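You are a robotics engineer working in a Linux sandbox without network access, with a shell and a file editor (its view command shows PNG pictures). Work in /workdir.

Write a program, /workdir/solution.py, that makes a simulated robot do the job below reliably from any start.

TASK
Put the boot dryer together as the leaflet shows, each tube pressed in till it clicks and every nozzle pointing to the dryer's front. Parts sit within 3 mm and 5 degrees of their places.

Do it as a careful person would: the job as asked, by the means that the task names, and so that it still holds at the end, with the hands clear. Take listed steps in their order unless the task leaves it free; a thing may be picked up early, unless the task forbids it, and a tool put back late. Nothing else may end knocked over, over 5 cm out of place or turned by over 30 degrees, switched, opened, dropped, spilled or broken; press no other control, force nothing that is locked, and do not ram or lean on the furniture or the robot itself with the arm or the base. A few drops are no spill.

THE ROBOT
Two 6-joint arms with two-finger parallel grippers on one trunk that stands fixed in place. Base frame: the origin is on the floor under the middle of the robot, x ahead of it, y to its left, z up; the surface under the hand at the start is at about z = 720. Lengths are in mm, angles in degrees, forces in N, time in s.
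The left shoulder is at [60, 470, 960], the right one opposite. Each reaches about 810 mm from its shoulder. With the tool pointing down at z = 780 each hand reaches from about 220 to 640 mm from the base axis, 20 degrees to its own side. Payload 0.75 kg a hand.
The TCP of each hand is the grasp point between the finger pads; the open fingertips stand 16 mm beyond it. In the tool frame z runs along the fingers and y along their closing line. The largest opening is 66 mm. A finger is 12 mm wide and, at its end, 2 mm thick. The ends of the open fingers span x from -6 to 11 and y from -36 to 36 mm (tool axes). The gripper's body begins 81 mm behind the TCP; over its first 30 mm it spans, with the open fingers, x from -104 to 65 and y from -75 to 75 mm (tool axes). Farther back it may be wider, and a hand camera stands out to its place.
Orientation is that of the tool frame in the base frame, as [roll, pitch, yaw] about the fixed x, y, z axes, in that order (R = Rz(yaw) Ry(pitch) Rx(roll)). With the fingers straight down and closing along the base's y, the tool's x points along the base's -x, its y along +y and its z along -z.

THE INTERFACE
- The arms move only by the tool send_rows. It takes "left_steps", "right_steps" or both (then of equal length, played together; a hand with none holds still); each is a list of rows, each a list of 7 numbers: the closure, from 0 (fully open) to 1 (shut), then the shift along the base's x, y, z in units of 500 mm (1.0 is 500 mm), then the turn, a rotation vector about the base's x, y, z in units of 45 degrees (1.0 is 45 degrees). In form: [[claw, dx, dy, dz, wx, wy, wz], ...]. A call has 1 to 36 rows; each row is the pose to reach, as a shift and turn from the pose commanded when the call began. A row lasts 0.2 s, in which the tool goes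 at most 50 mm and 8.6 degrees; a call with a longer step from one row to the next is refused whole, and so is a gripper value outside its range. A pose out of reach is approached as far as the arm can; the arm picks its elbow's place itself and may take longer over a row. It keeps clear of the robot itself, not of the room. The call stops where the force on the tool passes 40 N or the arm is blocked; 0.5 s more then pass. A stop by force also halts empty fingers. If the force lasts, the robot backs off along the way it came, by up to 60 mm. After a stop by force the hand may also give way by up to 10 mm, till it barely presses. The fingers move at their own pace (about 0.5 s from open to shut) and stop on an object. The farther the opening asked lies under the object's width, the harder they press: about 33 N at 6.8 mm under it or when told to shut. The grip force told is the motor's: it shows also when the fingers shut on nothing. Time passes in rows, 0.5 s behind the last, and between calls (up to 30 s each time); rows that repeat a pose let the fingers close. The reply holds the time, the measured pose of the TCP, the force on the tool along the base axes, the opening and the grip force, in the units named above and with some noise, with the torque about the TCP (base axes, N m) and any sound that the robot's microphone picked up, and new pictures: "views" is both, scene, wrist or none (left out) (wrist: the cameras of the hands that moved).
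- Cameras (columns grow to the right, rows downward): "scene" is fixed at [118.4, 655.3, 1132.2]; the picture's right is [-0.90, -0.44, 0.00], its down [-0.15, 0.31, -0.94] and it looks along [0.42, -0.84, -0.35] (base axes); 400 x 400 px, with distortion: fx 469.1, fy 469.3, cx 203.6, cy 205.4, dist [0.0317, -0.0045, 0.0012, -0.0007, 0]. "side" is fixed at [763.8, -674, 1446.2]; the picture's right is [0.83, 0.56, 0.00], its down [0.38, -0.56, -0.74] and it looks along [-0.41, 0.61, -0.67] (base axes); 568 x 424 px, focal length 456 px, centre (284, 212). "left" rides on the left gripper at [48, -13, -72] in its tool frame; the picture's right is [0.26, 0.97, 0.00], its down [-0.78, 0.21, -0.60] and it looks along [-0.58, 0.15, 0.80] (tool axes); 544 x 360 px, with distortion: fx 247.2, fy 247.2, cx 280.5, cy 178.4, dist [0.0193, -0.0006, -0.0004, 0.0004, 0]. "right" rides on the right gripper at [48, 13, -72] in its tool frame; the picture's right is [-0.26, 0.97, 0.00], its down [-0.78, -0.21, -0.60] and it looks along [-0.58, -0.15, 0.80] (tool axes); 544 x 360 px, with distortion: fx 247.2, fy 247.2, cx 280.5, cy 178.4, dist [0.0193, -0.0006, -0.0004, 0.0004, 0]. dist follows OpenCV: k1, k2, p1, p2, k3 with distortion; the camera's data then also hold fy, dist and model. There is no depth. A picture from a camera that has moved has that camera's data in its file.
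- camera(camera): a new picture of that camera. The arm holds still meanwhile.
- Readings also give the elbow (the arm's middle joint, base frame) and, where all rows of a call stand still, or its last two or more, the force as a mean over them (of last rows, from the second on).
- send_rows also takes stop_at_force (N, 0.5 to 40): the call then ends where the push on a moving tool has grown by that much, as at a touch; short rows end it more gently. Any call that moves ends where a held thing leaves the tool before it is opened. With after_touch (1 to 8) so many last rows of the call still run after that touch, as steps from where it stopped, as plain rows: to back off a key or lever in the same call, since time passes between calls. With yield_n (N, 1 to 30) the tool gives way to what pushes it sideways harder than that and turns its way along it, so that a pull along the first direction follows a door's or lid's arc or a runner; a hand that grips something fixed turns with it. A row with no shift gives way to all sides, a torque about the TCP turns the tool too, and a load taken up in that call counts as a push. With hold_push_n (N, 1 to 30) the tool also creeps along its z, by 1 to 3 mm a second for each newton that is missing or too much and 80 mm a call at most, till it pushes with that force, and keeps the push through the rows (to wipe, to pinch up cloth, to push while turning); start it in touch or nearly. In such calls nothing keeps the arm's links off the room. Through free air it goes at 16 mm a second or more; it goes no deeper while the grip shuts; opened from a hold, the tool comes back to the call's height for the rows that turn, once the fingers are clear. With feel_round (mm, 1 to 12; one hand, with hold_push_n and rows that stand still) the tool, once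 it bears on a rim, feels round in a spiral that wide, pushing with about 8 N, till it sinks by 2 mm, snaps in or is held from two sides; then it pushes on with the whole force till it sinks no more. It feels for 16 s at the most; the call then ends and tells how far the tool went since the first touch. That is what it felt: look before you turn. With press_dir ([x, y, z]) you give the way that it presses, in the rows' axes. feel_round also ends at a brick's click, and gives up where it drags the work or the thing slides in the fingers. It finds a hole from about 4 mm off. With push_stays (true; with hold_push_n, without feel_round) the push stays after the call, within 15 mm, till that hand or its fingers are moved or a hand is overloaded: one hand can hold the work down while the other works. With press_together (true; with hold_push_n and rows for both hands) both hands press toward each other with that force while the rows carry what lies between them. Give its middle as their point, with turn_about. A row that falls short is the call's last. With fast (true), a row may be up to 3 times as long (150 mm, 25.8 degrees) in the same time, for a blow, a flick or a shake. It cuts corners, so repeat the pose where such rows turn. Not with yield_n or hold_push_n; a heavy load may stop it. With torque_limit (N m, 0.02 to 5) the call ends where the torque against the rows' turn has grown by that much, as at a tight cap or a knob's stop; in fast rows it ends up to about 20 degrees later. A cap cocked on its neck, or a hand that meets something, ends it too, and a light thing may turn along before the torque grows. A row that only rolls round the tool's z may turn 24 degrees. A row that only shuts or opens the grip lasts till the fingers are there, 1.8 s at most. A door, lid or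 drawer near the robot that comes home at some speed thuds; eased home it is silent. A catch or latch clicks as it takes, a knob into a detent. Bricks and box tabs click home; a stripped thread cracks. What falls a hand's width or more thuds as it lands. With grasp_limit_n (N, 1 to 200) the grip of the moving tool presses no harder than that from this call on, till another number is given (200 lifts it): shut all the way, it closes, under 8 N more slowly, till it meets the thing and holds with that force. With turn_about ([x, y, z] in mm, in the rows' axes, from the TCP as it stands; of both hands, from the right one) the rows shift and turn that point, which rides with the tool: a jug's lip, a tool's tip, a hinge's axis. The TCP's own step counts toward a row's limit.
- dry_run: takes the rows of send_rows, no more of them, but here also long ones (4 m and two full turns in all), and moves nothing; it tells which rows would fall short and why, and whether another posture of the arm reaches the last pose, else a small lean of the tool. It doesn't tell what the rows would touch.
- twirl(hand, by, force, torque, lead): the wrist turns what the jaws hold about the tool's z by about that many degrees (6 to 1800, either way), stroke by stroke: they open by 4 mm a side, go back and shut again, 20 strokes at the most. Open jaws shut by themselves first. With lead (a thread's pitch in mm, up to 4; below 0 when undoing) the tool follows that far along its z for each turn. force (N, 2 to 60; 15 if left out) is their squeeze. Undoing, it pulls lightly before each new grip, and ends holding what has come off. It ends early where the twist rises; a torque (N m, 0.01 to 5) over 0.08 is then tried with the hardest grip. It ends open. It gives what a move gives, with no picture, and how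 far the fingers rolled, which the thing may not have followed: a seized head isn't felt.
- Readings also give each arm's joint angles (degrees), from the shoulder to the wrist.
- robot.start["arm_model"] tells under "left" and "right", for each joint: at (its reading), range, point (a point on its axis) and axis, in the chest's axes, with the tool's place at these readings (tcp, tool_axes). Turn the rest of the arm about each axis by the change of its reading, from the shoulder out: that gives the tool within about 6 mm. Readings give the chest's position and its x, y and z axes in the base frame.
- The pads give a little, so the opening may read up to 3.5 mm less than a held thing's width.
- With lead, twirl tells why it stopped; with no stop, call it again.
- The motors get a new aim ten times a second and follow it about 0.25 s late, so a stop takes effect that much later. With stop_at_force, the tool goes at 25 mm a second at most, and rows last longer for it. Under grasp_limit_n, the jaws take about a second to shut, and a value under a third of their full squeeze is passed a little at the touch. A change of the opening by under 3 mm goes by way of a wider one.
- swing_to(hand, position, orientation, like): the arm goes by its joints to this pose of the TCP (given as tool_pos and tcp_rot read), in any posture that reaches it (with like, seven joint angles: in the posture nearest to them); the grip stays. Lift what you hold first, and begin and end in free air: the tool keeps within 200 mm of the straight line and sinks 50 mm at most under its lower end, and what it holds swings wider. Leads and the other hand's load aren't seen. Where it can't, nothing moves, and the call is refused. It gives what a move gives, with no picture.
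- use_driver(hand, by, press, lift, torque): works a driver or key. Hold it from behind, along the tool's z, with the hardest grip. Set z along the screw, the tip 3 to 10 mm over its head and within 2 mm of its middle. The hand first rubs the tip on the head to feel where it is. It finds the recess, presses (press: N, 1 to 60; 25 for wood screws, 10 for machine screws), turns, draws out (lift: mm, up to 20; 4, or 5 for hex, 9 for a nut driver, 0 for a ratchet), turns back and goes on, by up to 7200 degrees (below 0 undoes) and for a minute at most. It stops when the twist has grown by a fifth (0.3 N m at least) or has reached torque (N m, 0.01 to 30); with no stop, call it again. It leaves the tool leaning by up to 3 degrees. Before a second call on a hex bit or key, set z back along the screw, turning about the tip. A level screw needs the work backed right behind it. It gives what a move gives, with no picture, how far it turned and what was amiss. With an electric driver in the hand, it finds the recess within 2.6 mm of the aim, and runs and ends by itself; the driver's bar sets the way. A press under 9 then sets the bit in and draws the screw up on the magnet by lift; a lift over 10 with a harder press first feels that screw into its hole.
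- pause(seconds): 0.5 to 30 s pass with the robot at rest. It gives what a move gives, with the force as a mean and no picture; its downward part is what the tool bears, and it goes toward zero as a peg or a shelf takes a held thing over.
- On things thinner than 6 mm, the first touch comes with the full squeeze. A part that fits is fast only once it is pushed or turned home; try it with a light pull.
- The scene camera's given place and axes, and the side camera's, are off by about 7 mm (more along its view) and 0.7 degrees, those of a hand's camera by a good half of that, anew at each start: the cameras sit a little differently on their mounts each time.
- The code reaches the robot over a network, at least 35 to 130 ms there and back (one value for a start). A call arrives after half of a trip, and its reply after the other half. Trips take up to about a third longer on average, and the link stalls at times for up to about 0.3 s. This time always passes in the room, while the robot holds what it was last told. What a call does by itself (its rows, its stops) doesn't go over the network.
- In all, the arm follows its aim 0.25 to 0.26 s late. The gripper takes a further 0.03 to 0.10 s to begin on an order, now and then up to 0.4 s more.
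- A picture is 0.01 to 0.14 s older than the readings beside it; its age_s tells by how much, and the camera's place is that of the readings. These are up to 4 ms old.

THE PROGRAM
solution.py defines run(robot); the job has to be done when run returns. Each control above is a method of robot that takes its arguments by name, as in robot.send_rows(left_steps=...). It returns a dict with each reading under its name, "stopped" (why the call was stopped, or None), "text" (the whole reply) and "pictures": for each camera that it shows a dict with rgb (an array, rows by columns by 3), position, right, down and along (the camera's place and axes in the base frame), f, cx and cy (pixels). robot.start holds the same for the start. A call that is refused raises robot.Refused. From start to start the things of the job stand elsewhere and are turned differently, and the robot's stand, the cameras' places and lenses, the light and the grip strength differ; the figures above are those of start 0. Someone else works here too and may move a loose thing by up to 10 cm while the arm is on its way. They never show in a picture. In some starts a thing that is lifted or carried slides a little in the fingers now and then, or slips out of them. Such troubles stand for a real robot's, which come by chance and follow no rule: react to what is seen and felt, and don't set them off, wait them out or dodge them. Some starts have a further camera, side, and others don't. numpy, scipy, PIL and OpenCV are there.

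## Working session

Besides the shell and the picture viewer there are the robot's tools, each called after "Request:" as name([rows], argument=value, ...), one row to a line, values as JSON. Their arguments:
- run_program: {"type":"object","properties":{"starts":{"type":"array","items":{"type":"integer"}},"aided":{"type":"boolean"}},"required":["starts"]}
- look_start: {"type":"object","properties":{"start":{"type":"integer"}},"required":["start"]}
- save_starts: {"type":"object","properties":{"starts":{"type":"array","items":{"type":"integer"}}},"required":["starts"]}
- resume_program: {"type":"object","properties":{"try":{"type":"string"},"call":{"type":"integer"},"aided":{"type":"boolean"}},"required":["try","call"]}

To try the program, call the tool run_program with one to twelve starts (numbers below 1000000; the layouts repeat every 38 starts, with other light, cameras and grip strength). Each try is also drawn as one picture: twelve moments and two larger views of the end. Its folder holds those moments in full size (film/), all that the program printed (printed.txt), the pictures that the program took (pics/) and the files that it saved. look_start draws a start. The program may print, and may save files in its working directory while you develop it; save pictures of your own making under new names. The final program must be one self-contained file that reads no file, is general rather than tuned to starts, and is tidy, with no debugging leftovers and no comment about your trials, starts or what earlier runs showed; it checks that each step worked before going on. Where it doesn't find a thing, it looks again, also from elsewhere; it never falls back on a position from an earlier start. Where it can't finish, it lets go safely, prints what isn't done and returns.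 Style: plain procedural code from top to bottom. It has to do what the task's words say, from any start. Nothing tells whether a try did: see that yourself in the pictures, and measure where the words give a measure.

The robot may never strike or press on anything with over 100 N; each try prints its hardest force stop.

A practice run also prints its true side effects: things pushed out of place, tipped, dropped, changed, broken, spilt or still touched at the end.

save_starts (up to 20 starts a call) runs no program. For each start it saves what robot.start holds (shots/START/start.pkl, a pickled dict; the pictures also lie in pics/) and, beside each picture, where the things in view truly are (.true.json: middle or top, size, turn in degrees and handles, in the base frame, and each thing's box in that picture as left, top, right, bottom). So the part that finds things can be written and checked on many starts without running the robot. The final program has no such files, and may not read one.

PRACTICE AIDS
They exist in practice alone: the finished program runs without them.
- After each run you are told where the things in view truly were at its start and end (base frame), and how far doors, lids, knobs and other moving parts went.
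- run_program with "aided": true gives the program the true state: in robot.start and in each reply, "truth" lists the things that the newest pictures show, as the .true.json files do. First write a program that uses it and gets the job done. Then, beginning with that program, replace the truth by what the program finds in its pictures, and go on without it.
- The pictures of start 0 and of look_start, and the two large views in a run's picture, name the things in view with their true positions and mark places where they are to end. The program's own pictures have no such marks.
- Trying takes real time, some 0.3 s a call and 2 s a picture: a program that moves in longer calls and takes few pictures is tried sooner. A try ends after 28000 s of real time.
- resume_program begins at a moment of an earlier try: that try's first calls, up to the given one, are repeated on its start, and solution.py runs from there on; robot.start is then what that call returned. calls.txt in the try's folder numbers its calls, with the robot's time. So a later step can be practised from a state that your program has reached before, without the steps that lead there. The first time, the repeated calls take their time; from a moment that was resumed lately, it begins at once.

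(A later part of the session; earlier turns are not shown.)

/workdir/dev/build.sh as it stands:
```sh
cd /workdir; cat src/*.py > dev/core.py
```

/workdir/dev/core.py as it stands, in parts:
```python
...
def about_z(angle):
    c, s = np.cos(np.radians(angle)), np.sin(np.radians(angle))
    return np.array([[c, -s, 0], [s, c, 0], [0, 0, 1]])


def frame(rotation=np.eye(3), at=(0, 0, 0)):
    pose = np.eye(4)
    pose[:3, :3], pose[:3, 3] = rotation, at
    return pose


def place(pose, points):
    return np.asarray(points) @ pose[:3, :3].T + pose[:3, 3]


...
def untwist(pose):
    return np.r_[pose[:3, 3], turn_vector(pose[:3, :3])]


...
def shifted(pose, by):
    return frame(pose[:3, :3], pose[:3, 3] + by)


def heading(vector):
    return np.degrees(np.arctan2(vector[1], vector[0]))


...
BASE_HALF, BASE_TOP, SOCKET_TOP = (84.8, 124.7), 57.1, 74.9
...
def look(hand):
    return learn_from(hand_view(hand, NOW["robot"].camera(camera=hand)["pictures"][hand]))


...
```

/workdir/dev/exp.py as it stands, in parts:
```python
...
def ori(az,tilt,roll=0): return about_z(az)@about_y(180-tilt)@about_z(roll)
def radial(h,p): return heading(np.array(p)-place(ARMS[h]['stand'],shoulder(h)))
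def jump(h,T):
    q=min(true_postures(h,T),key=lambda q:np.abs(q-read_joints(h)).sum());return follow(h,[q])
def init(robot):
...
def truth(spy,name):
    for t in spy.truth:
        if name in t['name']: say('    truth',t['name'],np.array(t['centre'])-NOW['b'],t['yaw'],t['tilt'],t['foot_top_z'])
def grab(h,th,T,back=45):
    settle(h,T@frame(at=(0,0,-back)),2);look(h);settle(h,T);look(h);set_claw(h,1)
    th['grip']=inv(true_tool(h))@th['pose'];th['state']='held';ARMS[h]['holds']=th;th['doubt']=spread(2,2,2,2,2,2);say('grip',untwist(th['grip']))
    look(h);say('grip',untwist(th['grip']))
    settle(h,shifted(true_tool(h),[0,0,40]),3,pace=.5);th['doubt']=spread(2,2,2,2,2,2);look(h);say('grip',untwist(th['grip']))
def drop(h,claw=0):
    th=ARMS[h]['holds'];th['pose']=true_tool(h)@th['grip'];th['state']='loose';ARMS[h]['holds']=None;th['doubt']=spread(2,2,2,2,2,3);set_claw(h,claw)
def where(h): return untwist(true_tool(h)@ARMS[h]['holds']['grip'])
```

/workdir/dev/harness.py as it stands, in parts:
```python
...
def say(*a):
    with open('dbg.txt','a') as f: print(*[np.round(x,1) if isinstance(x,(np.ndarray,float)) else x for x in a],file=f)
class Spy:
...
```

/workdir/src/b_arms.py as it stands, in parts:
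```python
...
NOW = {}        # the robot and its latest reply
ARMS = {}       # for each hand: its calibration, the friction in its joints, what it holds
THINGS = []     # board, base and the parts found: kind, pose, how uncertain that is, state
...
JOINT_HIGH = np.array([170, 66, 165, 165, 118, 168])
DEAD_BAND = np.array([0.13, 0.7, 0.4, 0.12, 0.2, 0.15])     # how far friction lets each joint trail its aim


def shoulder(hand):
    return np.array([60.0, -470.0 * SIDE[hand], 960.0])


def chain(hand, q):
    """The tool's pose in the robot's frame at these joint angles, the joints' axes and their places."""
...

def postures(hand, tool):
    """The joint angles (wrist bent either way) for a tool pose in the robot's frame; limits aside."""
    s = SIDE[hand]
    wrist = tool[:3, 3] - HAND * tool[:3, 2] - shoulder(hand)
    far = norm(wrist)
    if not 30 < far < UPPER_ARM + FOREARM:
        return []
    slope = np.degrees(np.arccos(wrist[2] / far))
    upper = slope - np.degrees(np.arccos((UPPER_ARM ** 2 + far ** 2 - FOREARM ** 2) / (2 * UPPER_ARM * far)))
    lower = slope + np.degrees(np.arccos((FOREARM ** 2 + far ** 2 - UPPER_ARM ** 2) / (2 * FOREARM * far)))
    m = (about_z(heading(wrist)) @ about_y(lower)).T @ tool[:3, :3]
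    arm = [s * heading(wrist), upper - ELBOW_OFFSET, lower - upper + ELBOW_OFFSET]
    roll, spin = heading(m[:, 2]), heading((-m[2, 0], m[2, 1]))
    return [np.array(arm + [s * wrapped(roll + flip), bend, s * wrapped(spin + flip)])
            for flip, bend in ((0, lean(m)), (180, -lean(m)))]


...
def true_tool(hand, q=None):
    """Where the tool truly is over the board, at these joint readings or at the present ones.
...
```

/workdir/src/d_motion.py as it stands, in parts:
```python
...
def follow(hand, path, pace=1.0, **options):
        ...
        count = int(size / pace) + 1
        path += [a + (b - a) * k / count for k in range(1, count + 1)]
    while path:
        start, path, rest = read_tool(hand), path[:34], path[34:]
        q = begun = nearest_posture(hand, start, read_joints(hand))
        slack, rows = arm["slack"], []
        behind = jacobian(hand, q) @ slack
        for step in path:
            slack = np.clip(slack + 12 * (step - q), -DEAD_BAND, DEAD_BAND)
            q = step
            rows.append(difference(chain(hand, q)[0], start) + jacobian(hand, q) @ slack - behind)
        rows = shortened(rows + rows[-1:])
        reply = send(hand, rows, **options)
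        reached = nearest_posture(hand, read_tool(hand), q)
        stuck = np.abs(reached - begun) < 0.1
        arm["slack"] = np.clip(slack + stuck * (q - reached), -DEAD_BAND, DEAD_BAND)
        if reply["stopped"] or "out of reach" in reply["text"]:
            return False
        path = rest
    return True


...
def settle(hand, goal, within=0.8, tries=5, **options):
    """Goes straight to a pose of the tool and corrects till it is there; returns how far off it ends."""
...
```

View /workdir/v/h.png

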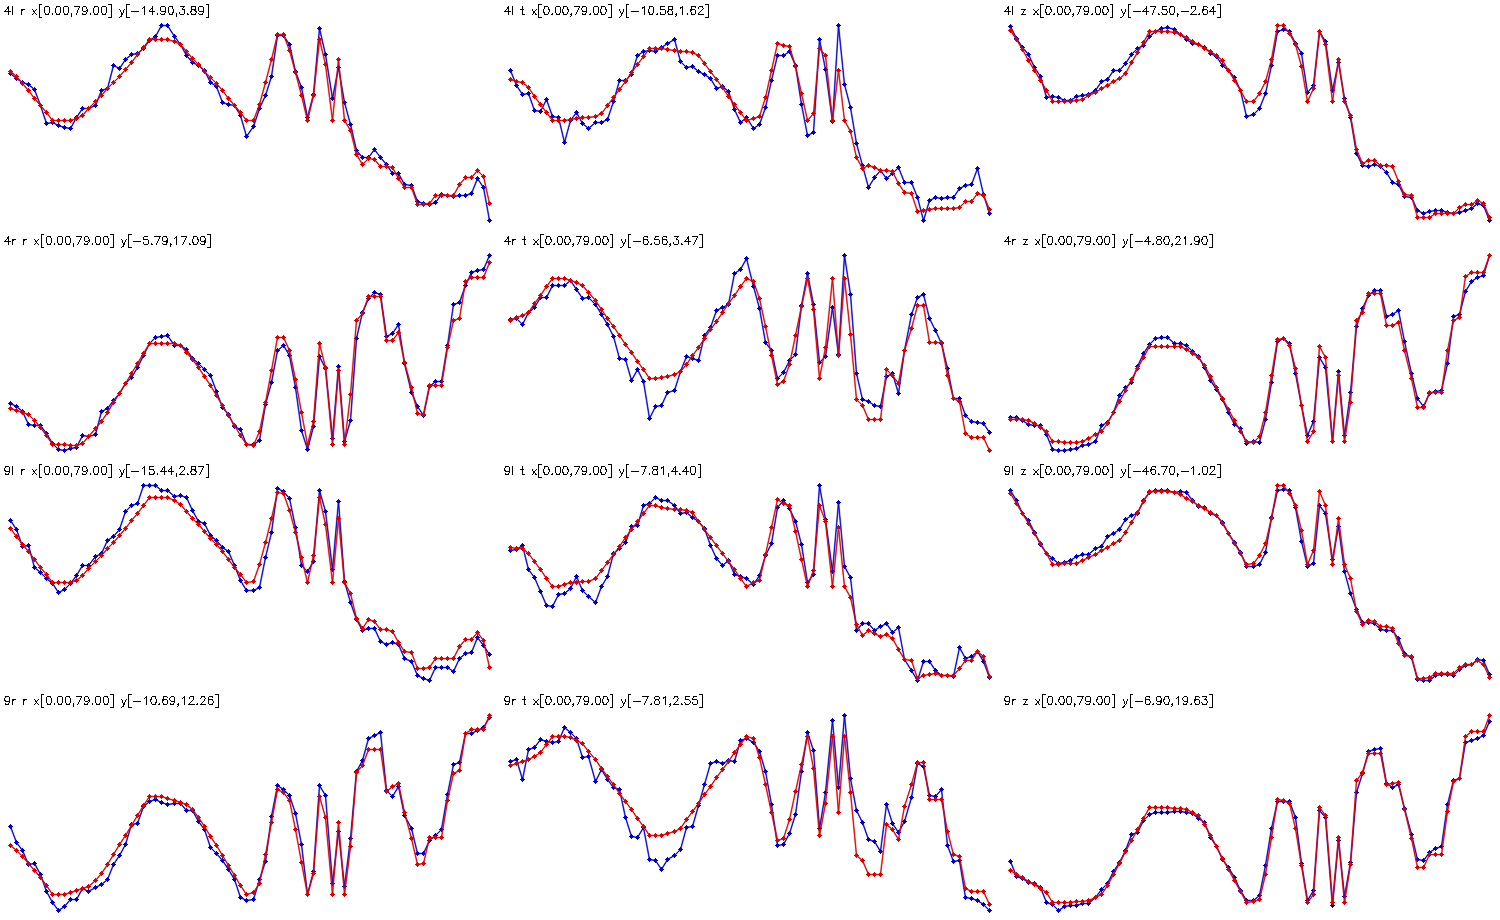

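```bash
cd /workdir; python - <<'E'
import re
p='src/b_arms.py';s=open(p).read()
s=s.replace("DEAD_BAND = np.array([0.13, 0.7, 0.4, 0.12, 0.2, 0.15])     # how far friction lets each joint trail its aim\n","")
s=s.replace('''def postures(hand, tool):''','''def dead_band(hand, q):
    """How far friction lets each joint trail its aim; at the shoulder that grows with the reach."""
    reach = norm((chain(hand, q)[0][:3, 3] - shoulder(hand))[:2])
    return np.array([0.11, 0.27 + reach / 1250, 0.2, 0.04, 0.08, 0.0])


def postures(hand, tool):''')
open(p,'w').write(s)
p='src/d_motion.py';s=open(p).read()
s=s.replace("slack = np.clip(slack + 12 * (step - q), -DEAD_BAND, DEAD_BAND)","band = dead_band(hand, step)\n            slack = np.clip(slack + 10 * (step - q), -band, band)")
s=s.replace("(q - reached), -DEAD_BAND, DEAD_BAND)","(q - reached), -band, band)")
open(p,'w').write(s)
E
sh dev/build.sh
cat >> dev/exp.py <<'E'
PAD=np.array([3,0,6.])
def at(p,az,tilt,roll=0): return frame(ori(az,tilt,roll),p)@frame(at=-PAD)
def goal_for(h,p,az=None,yaw=None):
    """tool pose putting held part upright at p; tool azimuth az or part yaw"""
    g=ARMS[h]['holds']['grip']
    if yaw is None: yaw=az-heading(inv(g)[:3,2])
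    return frame(about_z(yaw),p)@inv(g)
def insert(spy,h,s,name,**k):
    s=np.array(s,float)
    jump(h,goal_for(h,s+[0,0,40],**k));look(h);settle(h,goal_for(h,s+[0,0,15],**k),1.5);look(h);say('at',where(h));settle(h,goal_for(h,s+[0,0,5],**k));look(h);say('at',where(h));truth(spy,name)
    for z in (2,-2,-6,-10,-13,-15,-17,-18,-19,-20,-21):
        settle(h,goal_for(h,s+[0,0,z],**k),tries=1);say('at',z,where(h))
        if 'heard' in NOW['reply']['text']: break
    look(h);say('at',where(h));truth(spy,name)
E
cat > solution.py <<'E'
import sys;sys.path.insert(0,'/workdir/dev')
from exp import *
def run(robot):
    spy=init(robot)
    jump('right',frame(ori(10,0),(-150,-400,330)));look('right')
    h='left';th=THINGS[2]
    jump(h,frame(ori(-30,-10),(-60,215,300)));look(h)
    p=th['pose'][:3,3]+[0,0,95];T=at(p,radial(h,p)-25,45)
    jump(h,T@frame(at=(0,0,-100)));look(h);grab(h,th,T)
    s=np.array([42.1,-75,SOCKET_TOP])
    settle(h,shifted(true_tool(h),[0,0,70]),5)
    insert(spy,h,s,'long',az=radial(h,s))
    for k in range(4):
        settle(h,shifted(true_tool(h),[0,0,2]),tries=1);say('pull',where(h))
    look(h);truth(spy,'long');truth(spy,'base')
    drop(h);settle(h,true_tool(h)@frame(at=(0,0,-70)),3);look(h);say('pose',untwist(th['pose']));truth(spy,'long')
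    jump(h,frame(ori(-30,20),(-60,300,330)))
    tube=th
    h='right';th=THINGS[6]
    jump(h,frame(ori(30,0),(20,-250,250)));look(h)
    p=th['pose'][:3,3]+[0,0,30];T=at(p,55,30)
    jump(h,T@frame(at=(0,0,-110)));look(h);grab(h,th,T,75);truth(spy,'orange');say('at',where(h))
    settle(h,shifted(true_tool(h),[0,0,190]),5)
    s=place(tube['pose'],[0,0,156.4]);say('top',s)
    insert(spy,h,s,'orange',yaw=0)
    p=where(h)[:3]
    for yaw in (5,10,15,20,10,0):
        settle(h,goal_for(h,p,yaw=yaw),tries=2);say('turn',yaw,where(h),NOW['reply']['right_ft_torque']);look(h);truth(spy,'orange');truth(spy,'long')
    for k in range(5):
        settle(h,shifted(true_tool(h),[0,0,2]),tries=1);say('pull',where(h))
    look(h);truth(spy,'orange');truth(spy,'long')
    drop(h);settle(h,true_tool(h)@frame(at=(0,0,-90)),3);look(h);say('pose',untwist(th['pose']));truth(spy,'orange')
E
sed -i 's/np.round(x,1) if/np.round(x,1)+0. if/' dev/harness.py
```

```text
(no output)
```

Request:
run_program(starts=[4], aided=true)

```text
start 4: the program ran to its end; ended at 138 s after 117 calls; force stops 0; side effects: none; picture: runs/008_start4/film.png
truly, at the start (base frame, mm): orange nozzle middle [511.0, -205.0, 781.0], turned -55.0 degrees; orange nozzle middle [402.0, -315.0, 781.0], turned -30.0 degrees; teal nozzle middle [520.0, -294.0, 774.0], turned -140.0 degrees; teal nozzle middle [403.0, -192.0, 774.0], turned -115.0 degrees; long dryer tube middle [525.0, 340.0, 809.0], turned -90.0 degrees; long dryer tube middle [410.0, 235.0, 809.0], turned -90.0 degrees; short dryer tube middle [525.0, 235.0, 777.0], turned -90.0 degrees; short dryer tube middle [410.0, 340.0, 777.0], turned -90.0 degrees; boot dryer base middle [470.0, 20.0, 769.0], turned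 -90.0 degrees; boot dryer work board middle [440.0, 20.0, 735.0], turned -90.0 degrees
truly, at the end (base frame, mm): orange nozzle middle [492.0, -57.0, 978.0], turned -88.0 degrees; orange nozzle middle [402.0, -314.0, 781.0], turned -30.0 degrees; teal nozzle middle [520.0, -294.0, 774.0], turned -140.0 degrees; teal nozzle middle [403.0, -192.0, 774.0], turned -115.0 degrees; long dryer tube middle [525.0, 340.0, 809.0], turned -90.0 degrees; long dryer tube middle [509.0, -56.0, 869.0], turned -82.0 degrees; short dryer tube middle [525.0, 235.0, 777.0], turned -90.0 degrees; short dryer tube middle [410.0, 340.0, 777.0], turned -90.0 degrees; boot dryer base middle [468.0, 19.0, 769.0], turned -91.0 degrees; boot dryer work board middle [440.0, 20.0, 735.0], turned -90.0 degrees; leaflet middle [747.0, 35.0, 853.0], turned -84.0 degrees
```

```bash
cd /workdir; cat $(ls -d runs/*|tail -1)/dbg.txt | grep -v 'truth long dryer tube \[ 55\|truth orange nozzle \[ -68\|truth orange nozzle \[ *-68' | cut -c1-200
```

```text
mount left 0.9
mount right 0.9
  #0 look l dtool [ 1.1 -3.4  0.7  1.  -2.3 -2.4] bo:0.84/56 ba:0.77/261 lo:0.92/113 lo:0.71/51 sh:0.80/81 sh:0.85/84 cpu 2
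  #0 look r dtool [ 1.3 -2.6 -1.  -1.2  0.   2.7] bo:0.75/236 ba:0.81/213 or:0.78/73 or:0.85/71 te:0.71/18 te:0.83/51 cpu 3
  #1 send_ r 6.4 12 [320.0, -376.6, 1066.5] F [7.3, 2.1, 3.5] w 66.1 0.1 q [ 19. -16. 106.   2.  89.  12.]  
  #2 look r dtool [ 0.1  0.8 -0.1  0.3 -0.1  0. ] bo:0.83/248 ba:0.94/4 or:0.64/23 or:0.74/69 te:0.68/62 te:0.64/44 cpu 4
  #3 send_ l 8.8 7 [409.0, 238.2, 1028.8] F [-11.9, 7.6, -5.9] w 66.0 0.1 q [ 32.  20.  69.   3. 102.   5.]  
  #4 look l dtool [-0.1  0.5 -0.9  0.1 -0.1  0.1] bo:0.87/97 ba:0.79/120 lo:0.93/110 lo:0.80/40 sh:0.90/83 sh:0.93/87 cpu 4
  #5 send_ l 14.1 21 [376.7, 299.3, 912.0] F [8.5, -1.4, -4.3] w 66.0 0.1 q [  10.   -4.  140.   78.   35. -109.]  
  #6 look l dtool [ 0.2  0.3  0.1  0.  -0.4  0.1] bo:0.80/94 ba:0.70/169 lo:0.77/149 lo:0.85/89 sh:0.59/113 sh:0.60/24 or:0.88/12 or:0.97/2 te:0.45/8 cpu 6
  #7 send_ l 17.4 6 [395.6, 269.5, 864.6] F [-7.0, 3.4, 2.5] w 66.0 0.1 q [  17.    8.  137.   94.   29. -122.]  
  #8 send_ l 18.3 2 [399.9, 267.4, 867.9] F [-1.6, 0.0, -4.9] w 66.0 0.0 q [  17.    8.  136.   94.   29. -122.]  
  #9 look l dtool [-0.7 -0.2 -0.4 -0.1  0.  -0.1] bo:0.88/72 ba:0.68/109 lo:0.82/138 lo:0.85/33 sh:0.60/93 sh:0.67/25 or:0.82/9 cpu 6
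  #10 send_ l 20.4 5 [412.8, 239.9, 836.7] F [-7.2, 3.7, 3.0] w 66.0 0.0 q [  21.   16.  132.  106.   27. -132.]  
  #11 send_ l 21.4 2 [418.5, 241.2, 837.1] F [-7.2, 2.3, 3.9] w 66.0 0.1 q [  20.   17.  131.  104.   27. -130.]  
  #12 send_ l 22.4 2 [420.3, 240.8, 839.7] F [8.0, -2.6, -4.8] w 66.0 0.0 q [  20.   17.  131.  105.   27. -131.]  
  #13 send_ l 23.4 2 [416.5, 239.8, 837.3] F [5.4, -1.3, -2.7] w 66.0 0.1 q [  21.   17.  132.  105.   27. -131.]  
  #14 send_ l 24.4 2 [415.6, 240.7, 836.2] F [2.8, -2.1, -2.4] w 66.0 0.1 q [  21.   17.  132.  106.   27. -132.]  
  #15 look l dtool [-0.2  0.4  0.1  0.   0.  -0.1] bo:0.88/50 ba:0.63/111 lo:0.77/152 sh:0.60/80 or:0.87/8 cpu 7
  #16 send_ l 26.6 2 [415.3, 241.8, 836.6] F [1.0, -2.2, -0.6] w 36.3 19.6 q [  21.   16.  132.  105.   27. -131.]  
grip [  68.1    0.7   74.8  -67.7 -120.6   27.9]
  #17 look l dtool [-0.2 -0.1  0.   0.   0.  -0.1] bo:0.84/82 ba:0.86/14 lo*:0.85/119 sh:0.59/92 or:0.83/3 te:0.91/4 cpu 8
grip [ 6.75e+01  1.00e-01  7.28e+01 -6.74e+01 -1.20e+02  2.82e+01]
  #18 send_ l 29.8 8 [413.0, 241.5, 871.4] F [-0.6, 1.0, -6.5] w 36.3 20.3 q [  21.   10.  131.   90.   26. -114.]  
  #19 send_ l 30.8 2 [414.2, 240.7, 875.9] F [-0.6, 0.2, -7.2] w 36.3 19.7 q [  21.   10.  131.   89.   26. -113.]  
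  #20 look l dtool [-0.3  0.1  0.   0.  -0.1  0. ] bo:0.84/87 ba:0.73/127 lo*:0.85/117 sh:0.69/146 or:0.53/6 te:0.76/28 cpu 9
grip [  66.8    0.2   73.4  -67.7 -120.7   27.9]
  #21 send_ l 34.2 7 [412.9, 240.9, 945.3] F [-0.9, -0.4, -7.4] w 36.3 19.1 q [ 21.  -1. 126.  62.  30. -83.]  
  #22 send_ l 37.2 12 [515.9, -47.8, 930.0] F [-13.1, 15.2, -2.3] w 36.3 19.9 q [48. 46. 52.  3. 39.  0.]  
  #23 look l dtool [-0.6 -0.2 -0.5  0.   0.   0. ] bo:0.80/35 lo*:0.87/117 or:0.79/57 te:0.82/34 cpu 9
  #24 send_ l 38.6 2 [518.0, -44.7, 920.2] F [15.5, -17.9, -3.0] w 36.3 20.1 q [48. 46. 55.  2. 35.  1.]  
  #25 send_ l 39.6 2 [515.7, -45.5, 919.3] F [15.2, -16.7, -1.2] w 36.3 19.8 q [48. 46. 56.  4. 35.  0.]  
  #26 look l dtool [ 0.   0.  -0.2  0.   0.   0. ] bo:0.85/43 lo*:0.86/117 or:0.78/64 te:0.70/37 cpu 10
at [ 41.8 -75.8  89.7  -0.2   0.2   9.2]
  #27 send_ l 41.0 2 [516.3, -44.0, 913.0] F [3.7, -2.9, 3.0] w 36.3 20.1 q [48. 46. 57.  3. 33.  0.]  
  #28 send_ l 42.0 2 [515.7, -43.7, 909.7] F [-5.7, 6.2, 1.0] w 36.3 20.5 q [48. 46. 57.  3. 33.  0.]  
  #29 send_ l 43.0 2 [514.5, -44.3, 907.7] F [-9.7, 9.9, -0.8] w 36.3 19.7 q [48. 46. 57.  4. 33.  0.]  
  #30 send_ l 43.9 2 [514.8, -44.8, 907.0] F [-13.0, 13.2, -0.9] w 36.3 19.8 q [48. 47. 57.  4. 34.  0.]  
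  #31 send_ l 44.9 2 [516.1, -45.7, 908.6] F [10.7, -12.9, -2.9] w 36.3 19.7 q [48. 47. 57.  4. 33.  0.]  
  #32 look l dtool [0.1 0.  0.  0.  0.  0. ] bo:0.83/60 lo*:0.86/117 or:0.78/76 te:0.65/36 cpu 10
at [ 42.6 -76.2  79.   -0.2  -0.2   9.1]
    truth long dryer tube [ 41.  -76.  155.5] -80.0 2 [808.0, 966.0]
  #33 send_ l 46.4 2 [516.0, -44.3, 907.5] F [0.4, -0.6, -2.1] w 36.3 20.2 q [48. 47. 57.  3. 34.  0.]  
at 2 [ 42.3 -74.1  77.9   0.1   0.    9.4]
  #34 send_ l 47.4 2 [516.5, -45.4, 907.2] F [1.6, -2.6, 3.9] w 36.3 20.1 q [48. 47. 57.  3. 32.  1.]  
at -2 [ 43.5 -76.2  77.7  -0.4  -0.5   9.3]
  #35 send_ l 48.4 2 [515.3, -43.1, 895.6] F [-7.4, 8.3, 1.2] w 36.3 19.8 q [48. 47. 58.  3. 32.  1.]  
at -6 [ 40.9 -73.   66.    0.2   0.4   9.8]
  #36 send_ l 49.4 2 [515.3, -44.0, 892.6] F [-10.1, 11.3, 1.7] w 36.3 19.9 q [48. 48. 58.  4. 32.  0.]  
at -10 [ 41.2 -73.7  62.9   0.3   0.1   9.2]
  #37 send_ l 50.4 2 [516.4, -45.0, 891.7] F [-4.9, 6.4, 2.4] w 36.3 19.7 q [48. 48. 58.  4. 31.  0.]  
at -13 [ 42.9 -75.3  62.1   0.   -0.2   9.2]
  #38 send_ l 51.4 2 [516.4, -45.0, 891.6] F [-2.4, 3.3, 3.1] w 36.3 19.7 q [48. 48. 58.  4. 31.  0.]  
at -15 [ 42.8 -75.4  62.   -0.1  -0.2   9.1]
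  #39 send_ l 52.4 2 [517.3, -45.7, 891.2] F [5.6, -4.5, 5.6] w 36.3 20.0 q [48. 48. 58.  4. 30.  0.]  
at -17 [ 44.  -77.3  61.7  -0.8  -0.4   9.5]
  #40 send_ l 53.3 2 [517.4, -45.0, 890.5] F [-4.6, 6.7, 3.1] w 36.1 19.5 q [48. 48. 58.  3. 30.  1.]  ['heard: snap']
at -18 [ 43.9 -76.1  61.   -0.4  -0.3   9.7]
  #41 look l dtool [-0.3  0.  -0.2  0.   0.   0. ] bo:0.83/87 ba:0.74/5 lo*:0.70/117 or:0.71/106 te:0.65/43 cpu 11
at [ 43.6 -76.   61.   -0.3  -0.1   9.8]
    truth long dryer tube [ 42.  -75.  137.5] -81.0 0 [790.0, 947.0]
  #42 send_ l 54.8 2 [515.7, -45.6, 890.6] F [3.1, -3.3, -3.2] w 36.1 19.9 q [48. 48. 58.  3. 31.  1.]  
pull [ 41.5 -75.8  61.    0.2   0.2   9.4]
  #43 send_ l 55.8 2 [515.4, -45.7, 890.7] F [-1.2, 0.5, -6.4] w 36.1 20.0 q [48. 48. 58.  3. 31.  1.]  
pull [ 41.2 -75.6  61.1   0.3   0.2   9.4]
  #44 send_ l 56.8 2 [515.0, -45.9, 890.8] F [1.8, -2.5, -7.1] w 36.1 20.2 q [48. 48. 58.  3. 31.  0.]  
pull [ 40.6 -75.7  61.1   0.4   0.3   9.3]
  #45 send_ l 57.8 2 [513.2, -46.5, 891.2] F [-1.1, 1.8, -7.5] w 36.1 20.3 q [48. 48. 58.  3. 32.  0.]  
pull [ 38.7 -75.7  61.5   0.7   0.3   9. ]
  #46 look l dtool [0.  0.1 0.  0.  0.  0. ] bo:0.82/101 ba:0.03/13 lo*:0.79/117 or:0.75/112 or:0.69/3 te:0.63/42 cpu 11
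    truth long dryer tube [ 38.  -76.  137.5] -82.0 0 [791.0, 948.0]
    truth boot dryer base [-2.  -1.  37.5] -91.0 0 [731.0, 808.0]
  #47 send_ l 59.4 2 [513.7, -46.0, 891.5] F [-1.9, 2.8, -4.5] w 66.1 0.1 q [48. 48. 58.  3. 32.  1.]  
  #48 send_ l 61.4 7 [482.0, -10.6, 941.8] F [11.9, -13.4, -1.5] w 66.1 0.1 q [48. 34. 73.  3. 31.  1.]  
  #49 look l dtool [-0.2  0.1  0.2  0.   0.   0. ] bo:0.85/80 ba:0.24/8 lo:0.78/180 or:0.82/86 or:0.94/17 te:0.64/36 cpu 12
pose [ 39.5 -76.8  59.4   0.1   0.1   8.9]
    truth long dryer tube [ 39.  -76.  137.5] -82.0 0 [790.0, 947.0]
  #50 send_ l 66.0 15 [411.3, 317.4, 1074.1] F [9.9, -3.1, 3.0] w 66.1 0.1 q [21. -8. 99.  6. 70. -8.]  
  #51 send_ r 68.6 10 [487.4, -229.7, 974.0] F [-11.1, -6.5, -2.8] w 66.1 0.0 q [29. 28. 67.  1. 86.  2.]  
  #52 look r dtool [ 0.8  0.6  0.  -0.1  0.1 -0.3] bo:0.79/174 ba:0.74/78 or:0.89/73 te:0.83/63 cpu 12
  #53 send_ r 71.8 11 [495.0, -243.4, 871.3] F [10.1, 4.0, -2.6] w 66.1 0.1 q [ 21.  20. 106.  34.  31. -57.]  
  #54 look r dtool [-0.5 -0.2 -0.1  0.1  0.  -0.2] bo:0.82/103 ba:0.65/49 lo:0.54/52 or:0.58/160 te:0.87/49 cpu 13
  #55 send_ r 73.7 5 [501.7, -227.8, 835.3] F [-8.4, -3.8, 3.5] w 66.1 0.0 q [ 23.  26. 104.  35.  28. -57.]  
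  #56 send_ r 74.7 2 [505.5, -226.8, 838.7] F [2.0, 1.7, -4.0] w 66.1 0.2 q [ 23.  26. 104.  35.  27. -58.]  
  #57 look r dtool [-0.6 -0.4  0.2  0.   0.  -0.2] bo:0.81/112 ba:0.69/37 lo:0.48/43 or:0.42/203 te:0.81/64 cpu 13
  #58 send_ r 77.3 8 [523.4, -199.1, 772.4] F [-6.2, -2.8, 4.6] w 66.1 0.1 q [ 25.  39.  96.  40.  23. -61.]  
  #59 send_ r 78.2 2 [527.8, -197.2, 772.5] F [-9.5, -5.7, 4.2] w 66.1 0.1 q [ 25.  39.  95.  39.  23. -60.]  
  #60 send_ r 79.2 2 [527.2, -197.1, 772.8] F [10.6, 5.2, -6.3] w 66.1 0.0 q [ 25.  39.  95.  38.  23. -59.]  
  #61 send_ r 80.2 2 [527.1, -197.0, 772.9] F [5.6, 3.2, -6.5] w 66.1 0.1 q [ 25.  39.  95.  38.  23. -59.]  
  #62 look r dtool [-0.2 -0.3 -0.2 -0.1  0.   0. ] bo:0.64/171 ba:0.51/15 or:0.41/301 cpu 14
  #63 send_ r 83.2 2 [526.4, -196.7, 773.6] F [-0.8, 0.5, 0.0] w 35.8 20.0 q [ 25.  39.  95.  39.  23. -60.]  
grip [  17.7   -0.4   32.8   25.  -148.6   -7.6]
  #64 look r dtool [ 0.  -0.1 -0.3  0.1  0.   0.1] bo:0.65/165 or*:0.46/152 cpu 15
grip [  18.2    0.7   33.7   27.3 -146.4   -4.2]
  #65 send_ r 85.7 5 [526.6, -194.7, 809.9] F [1.4, 0.6, -7.1] w 35.5 20.4 q [ 25.  35.  95.  33.  27. -54.]  
  #66 send_ r 86.7 2 [525.0, -195.3, 813.7] F [4.4, 3.0, -8.0] w 35.5 19.8 q [ 25.  34.  95.  32.  28. -53.]  
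  #67 look r dtool [ 0.  -0.1 -0.1 -0.1 -0.1  0. ] bo:0.86/80 or*:0.61/184 te:0.64/7 cpu 16
grip [  18.3    1.1   31.8   16.2 -147.8   -0.3]
    truth orange nozzle [  44.  -227.    90.5] -41.0 1 [774.0, 871.0]
at [  52.8 -214.3   43.6    1.7    3.1   43.8]
  #68 send_ r 92.0 17 [530.0, -193.2, 1004.3] F [1.7, 0.6, -6.0] w 35.5 19.7 q [ 25.  20.  78.  18.  56. -34.]  
  #69 send_ r 92.9 2 [525.2, -194.5, 1008.3] F [13.8, 5.4, 0.5] w 35.5 19.6 q [ 25.  19.  80.  18.  56. -34.]  
top [ 39.6 -76.9 215.6]
  #70 send_ r 95.5 10 [502.4, -50.2, 1018.2] F [-11.1, -14.5, -4.8] w 35.5 19.9 q [ 50.  38.  47. -22.  72.  41.]  
  #71 look r dtool [ 0.6 -0.6  0.4  0.   0.   0. ] lo:0.75/62 or*:0.58/184 cpu 17
  #72 send_ r 97.1 3 [508.5, -57.9, 999.9] F [13.7, 16.7, 2.2] w 35.5 19.4 q [ 49.  37.  52. -22.  68.  44.]  
  #73 send_ r 98.1 2 [507.8, -55.1, 1000.9] F [13.7, 16.8, 2.7] w 35.5 19.5 q [ 49.  37.  52. -22.  67.  44.]  
  #74 send_ r 99.1 2 [505.8, -53.5, 1000.4] F [-3.0, -3.0, -0.6] w 35.5 20.1 q [ 49.  37.  52. -21.  67.  44.]  
  #75 look r dtool [ 0.2 -0.1  0.3  0.   0.   0. ] lo:0.54/94 or*:0.61/182 cpu 17
at [ 3.930e+01 -7.640e+01  2.309e+02  1.000e-01  0.000e+00  2.000e-01]
  #76 send_ r 100.5 2 [506.4, -53.8, 993.8] F [0.8, 1.7, 4.5] w 35.5 20.3 q [ 49.  37.  54. -22.  66.  45.]  
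  #77 send_ r 101.5 2 [505.8, -54.1, 989.1] F [1.6, 3.0, 4.4] w 35.5 19.7 q [ 49.  37.  54. -22.  66.  45.]  
  #78 send_ r 102.4 2 [506.1, -54.1, 987.5] F [-10.8, -14.0, -4.6] w 35.5 19.8 q [ 49.  37.  54. -22.  66.  45.]  
  #79 send_ r 103.4 2 [506.1, -54.1, 988.7] F [-2.1, -2.4, -5.5] w 35.5 19.9 q [ 49.  37.  54. -22.  66.  45.]  
  #80 send_ r 104.4 2 [506.5, -54.4, 989.3] F [1.9, 2.2, -4.4] w 35.5 19.1 q [ 49.  37.  54. -22.  66.  45.]  
  #81 look r dtool [-0.5 -0.1  0.   0.   0.   0. ] lo:0.50/100 or*:0.65/186 cpu 18
at [ 3.960e+01 -7.760e+01  2.198e+02 -3.000e-01  1.000e-01  1.000e-01]
    truth orange nozzle [ 21.  -78.  266.5] -86.0 2 [949.0, 1046.0]
  #82 send_ r 105.8 2 [506.6, -54.0, 987.6] F [14.0, 15.4, 2.4] w 35.5 19.7 q [ 50.  37.  55. -22.  65.  46.]  
at 2 [ 4.000e+01 -7.700e+01  2.181e+02  0.000e+00 -3.000e-01 -1.000e-01]
  #83 send_ r 106.8 2 [505.7, -53.5, 982.6] F [7.5, 9.2, 3.7] w 35.5 19.7 q [ 49.  37.  56. -22.  64.  46.]  
at -2 [ 3.89e+01 -7.65e+01  2.13e+02  1.00e-01  0.00e+00  2.00e-01]
  #84 send_ r 107.8 2 [506.1, -53.5, 978.7] F [6.2, 8.3, 2.8] w 35.5 19.7 q [ 49.  37.  56. -22.  64.  46.]  
at -6 [ 3.930e+01 -7.640e+01  2.091e+02  2.000e-01  0.000e+00  3.000e-01]
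  #85 send_ r 108.7 2 [506.1, -53.7, 978.6] F [-6.2, -8.3, -1.5] w 35.5 19.7 q [ 49.  37.  56. -22.  64.  46.]  
at -10 [ 3.93e+01 -7.65e+01  2.09e+02  3.00e-01  0.00e+00 -1.00e-01]
  #86 send_ r 109.7 2 [506.2, -53.8, 974.6] F [2.9, 3.1, 4.2] w 35.5 19.6 q [ 49.  37.  57. -22.  63.  47.]  
at -13 [ 3.93e+01 -7.67e+01  2.05e+02  2.00e-01  1.00e-01 -1.00e-01]
  #87 send_ r 110.7 2 [506.0, -53.7, 969.6] F [4.1, 4.9, 4.3] w 35.5 20.1 q [ 49.  37.  58. -22.  62.  47.]  
at -15 [ 3.91e+01 -7.67e+01  2.00e+02  2.00e-01  1.00e-01 -1.00e-01]
  #88 send_ r 111.7 2 [506.0, -53.4, 969.3] F [-5.4, -4.4, 2.0] w 35.6 19.2 q [ 50.  37.  58. -23.  62.  47.]  
at -17 [ 3.940e+01 -7.650e+01  1.998e+02 -1.000e-01 -3.000e-01  1.000e-01]
  #89 send_ r 112.7 2 [506.1, -53.3, 969.3] F [-1.9, -1.1, 5.5] w 35.6 19.8 q [ 50.  37.  58. -23.  62.  47.]  
at -18 [ 3.940e+01 -7.640e+01  1.998e+02  0.000e+00 -3.000e-01  1.000e-01]
  #90 send_ r 113.7 2 [506.5, -53.0, 969.3] F [2.6, 5.3, 11.3] w 35.6 19.9 q [ 50.  37.  58. -23.  62.  47.]  
at -19 [ 3.990e+01 -7.600e+01  1.998e+02  1.000e-01 -4.000e-01  1.000e-01]
  #91 send_ r 114.7 2 [506.6, -53.1, 969.2] F [-6.2, -5.9, 8.4] w 35.6 19.7 q [ 49.  37.  58. -23.  62.  47.]  
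at -20 [ 3.990e+01 -7.600e+01  1.996e+02  3.000e-01 -2.000e-01  1.000e-01]
  #92 send_ r 115.7 2 [507.1, -53.1, 968.9] F [2.0, 4.6, 15.4] w 35.6 19.9 q [ 49.  37.  58. -23.  62.  47.]  
at -21 [ 40.5 -75.8 199.3   0.6  -0.3   0. ]
  #93 look r dtool [-0.5 -0.1 -0.2  0.  -0.1  0.1] bo:0.94/9 lo:0.83/75 or*:0.34/148 cpu 18
at [ 40.2 -75.8 199.3   0.6  -0.3   0. ]
    truth orange nozzle [ 22.  -77.  246.5] -86.0 1 [930.0, 1026.0]
  #94 send_ r 117.2 3 [507.1, -53.6, 969.2] F [7.8, 11.1, 8.2] w 35.5 19.6 q [ 49.  36.  60. -21.  59.  43.]  
  #95 send_ r 118.2 2 [507.4, -53.4, 969.3] F [-11.6, -10.0, 7.5] w 35.7 19.6 q [ 49.  36.  59. -20.  60.  41.]  
turn 5 [ 40.2 -76.5 199.5   0.    0.2   5.1] [0.29, -0.17, 0.06]
  #96 look r dtool [-0.2  0.  -0.2  0.   0.   0. ] lo:0.80/73 or*:0.37/148 cpu 18
    truth orange nozzle [ 23.  -78.  246.5] -81.0 2 [930.0, 1026.0]
    truth long dryer tube [ 39.  -76.  137.5] -82.0 0 [790.0, 947.0]
  #97 send_ r 119.8 3 [507.1, -53.2, 969.7] F [7.2, 11.7, 7.7] w 35.6 20.1 q [ 48.  35.  61. -18.  58.  35.]  
turn 10 [ 39.9 -76.3 199.8  -0.4   0.3   9.9] [-0.16, 0.15, -0.16]
  #98 look r dtool [ 0.  -0.1  0.   0.   0.   0. ] bo:0.96/22 lo:0.79/74 or*:0.41/148 cpu 19
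    truth orange nozzle [ 23.  -79.  246.5] -76.0 2 [930.0, 1027.0]
    truth long dryer tube [ 39.  -76.  137.5] -82.0 0 [790.0, 947.0]
  #99 send_ r 121.3 3 [507.1, -53.4, 969.7] F [5.5, 7.9, 7.3] w 35.6 20.1 q [ 47.  34.  64. -15.  54.  29.]  
turn 15 [ 40.1 -76.  199.4   0.2   0.   14.8] [-0.22, 0.24, -0.16]
  #100 look r dtool [-0.1 -0.2  0.   0.   0.   0.1] bo:0.96/35 ba:0.82/19 lo:0.84/73 sh:0.57/5 or*:0.35/147 cpu 19
    truth orange nozzle [ 23.  -81.  246.5] -71.0 1 [930.0, 1026.0]
    truth long dryer tube [ 39.  -76.  137.5] -82.0 0 [790.0, 947.0]
  #101 send_ r 123.0 3 [507.0, -53.7, 969.9] F [6.8, 9.8, 7.4] w 35.6 19.8 q [ 46.  32.  66. -12.  52.  22.]  
turn 20 [ 40.  -76.  199.4   0.2  -0.2  20.2] [-0.19, 0.21, -0.13]
  #102 look r dtool [-0.2 -0.2  0.1  0.1  0.1  0.1] bo:0.94/38 ba:0.70/55 lo:0.79/74 sh:0.78/33 or*:0.55/148 cpu 19
    truth orange nozzle [ 24.  -82.  246.5] -66.0 1 [930.0, 1026.0]
    truth long dryer tube [ 39.  -76.  137.5] -82.0 0 [790.0, 947.0]
  #103 send_ r 124.8 4 [507.1, -52.8, 969.4] F [-13.2, -12.2, 8.7] w 35.6 19.7 q [ 48.  35.  62. -18.  57.  34.]  
  #104 send_ r 125.8 2 [507.6, -52.6, 969.4] F [-11.7, -11.1, 9.4] w 35.6 19.2 q [ 48.  35.  60. -18.  58.  35.]  
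turn 10 [ 40.3 -76.  199.   -0.6   0.4  10. ] [0.18, 0.16, 0.15]
  #105 look r dtool [-0.2  0.   0.   0.  -0.1 -0.1] bo:0.95/22 lo:0.84/74 or*:0.61/148 cpu 20
    truth orange nozzle [ 23.  -79.  246.5] -76.0 2 [930.0, 1027.0]
    truth long dryer tube [ 39.  -76.  137.5] -82.0 0 [790.0, 947.0]
  #106 send_ r 127.6 4 [507.1, -52.3, 969.0] F [-8.4, -9.5, 8.5] w 35.6 19.7 q [ 50.  37.  57. -23.  62.  47.]  
turn 0 [ 40.2 -75.6 198.9   0.   -0.3  -0.2] [0.23, 0.1, 0.15]
  #107 look r dtool [ 0.  -0.2  0.1  0.   0.   0. ] bo:0.96/7 lo:0.84/75 or*:0.61/147 cpu 20
    truth orange nozzle [ 22.  -76.  246.5] -86.0 2 [930.0, 1026.0]
    truth long dryer tube [ 39.  -76.  137.5] -82.0 0 [790.0, 947.0]
  #108 send_ r 129.0 2 [507.1, -52.4, 969.0] F [-5.0, -4.1, 8.8] w 35.6 20.0 q [ 50.  38.  57. -23.  63.  48.]  
pull [ 4.000e+01 -7.560e+01  1.989e+02  2.000e-01 -1.000e-01 -6.000e-01]
  #109 send_ r 130.0 2 [506.9, -52.6, 969.2] F [-4.7, -5.8, 1.4] w 35.8 19.5 q [ 50.  38.  57. -23.  63.  48.]  
pull [ 39.7 -75.8 199.1   0.2   0.   -0.6]
  #110 send_ r 131.0 2 [506.7, -53.2, 969.0] F [-3.3, -4.7, -2.3] w 35.8 20.0 q [ 50.  38.  57. -23.  63.  47.]  
pull [ 39.4 -76.4 198.9   0.2   0.2  -0.7]
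  #111 send_ r 132.0 2 [506.6, -53.3, 969.2] F [-3.8, -5.3, -5.5] w 35.8 19.9 q [ 50.  38.  57. -23.  63.  47.]  
pull [ 39.3 -76.5 199.1   0.2   0.3  -0.7]
  #112 send_ r 133.0 2 [506.8, -53.4, 971.2] F [-3.5, -5.8, -5.4] w 35.8 19.6 q [ 50.  38.  56. -23.  64.  47.]  
pull [ 3.950e+01 -7.660e+01  2.011e+02  2.000e-01  3.000e-01 -8.000e-01]
  #113 look r dtool [0.1 0.3 0.1 0.  0.  0. ] bo:0.96/14 lo:0.89/74 or*:0.60/151 cpu 21
    truth orange nozzle [ 22.  -77.  248.5] -87.0 1 [932.0, 1028.0]
    truth long dryer tube [ 39.  -76.  137.5] -82.0 0 [790.0, 947.0]
  #114 send_ r 134.6 2 [506.2, -54.3, 971.5] F [-6.3, -6.9, -4.7] w 65.9 0.0 q [ 50.  38.  56. -23.  64.  47.]  
  #115 send_ r 136.9 9 [464.3, -59.8, 1039.4] F [1.4, 1.6, -4.9] w 65.9 0.1 q [ 53.  30.  56. -22.  73.  47.]  
  #116 send_ r 137.9 2 [459.3, -58.9, 1047.4] F [1.1, 1.6, -5.4] w 65.9 0.0 q [ 53.  29.  56. -22.  74.  47.]  
  #117 look r dtool [-0.1  0.1  0.   0.   0.   0. ] bo:0.96/20 lo:0.86/42 or:0.64/180 cpu 22
pose [ 38.9 -76.  200.8   0.6  -0.6   0.5]
    truth orange nozzle [ 22.  -77.  246.5] -88.0 0 [930.0, 1025.0]
```

```bash
cd /workdir; cat > tools/ov.py <<'E'
import sys,cv2,numpy as np,glob
d=sys.argv[1];ims=[cv2.imread(glob.glob(f'runs/{d}*/ov_{int(n):03d}.jpg')[0]) for n in sys.argv[2:]]
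if len(ims)%2: ims.append(ims[0]*0)
cv2.imwrite('v/o.jpg',np.vstack([np.hstack(ims[i:i+2]) for i in range(0,len(ims),2)]),[1,92])
E
python tools/ov.py 008 54 57 62 67 81 117; ls runs/008_start4/pics | head -20
```

```text
000_left.json
000_left.png
000_right.json
000_right.png
000_scene.json
000_scene.png
000_side.json
000_side.png
003_right.json
003_right.png
005_left.json
005_left.png
008_left.json
008_left.png
011_left.json
011_left.png
018_left.json
018_left.png
021_left.json
021_left.png
```

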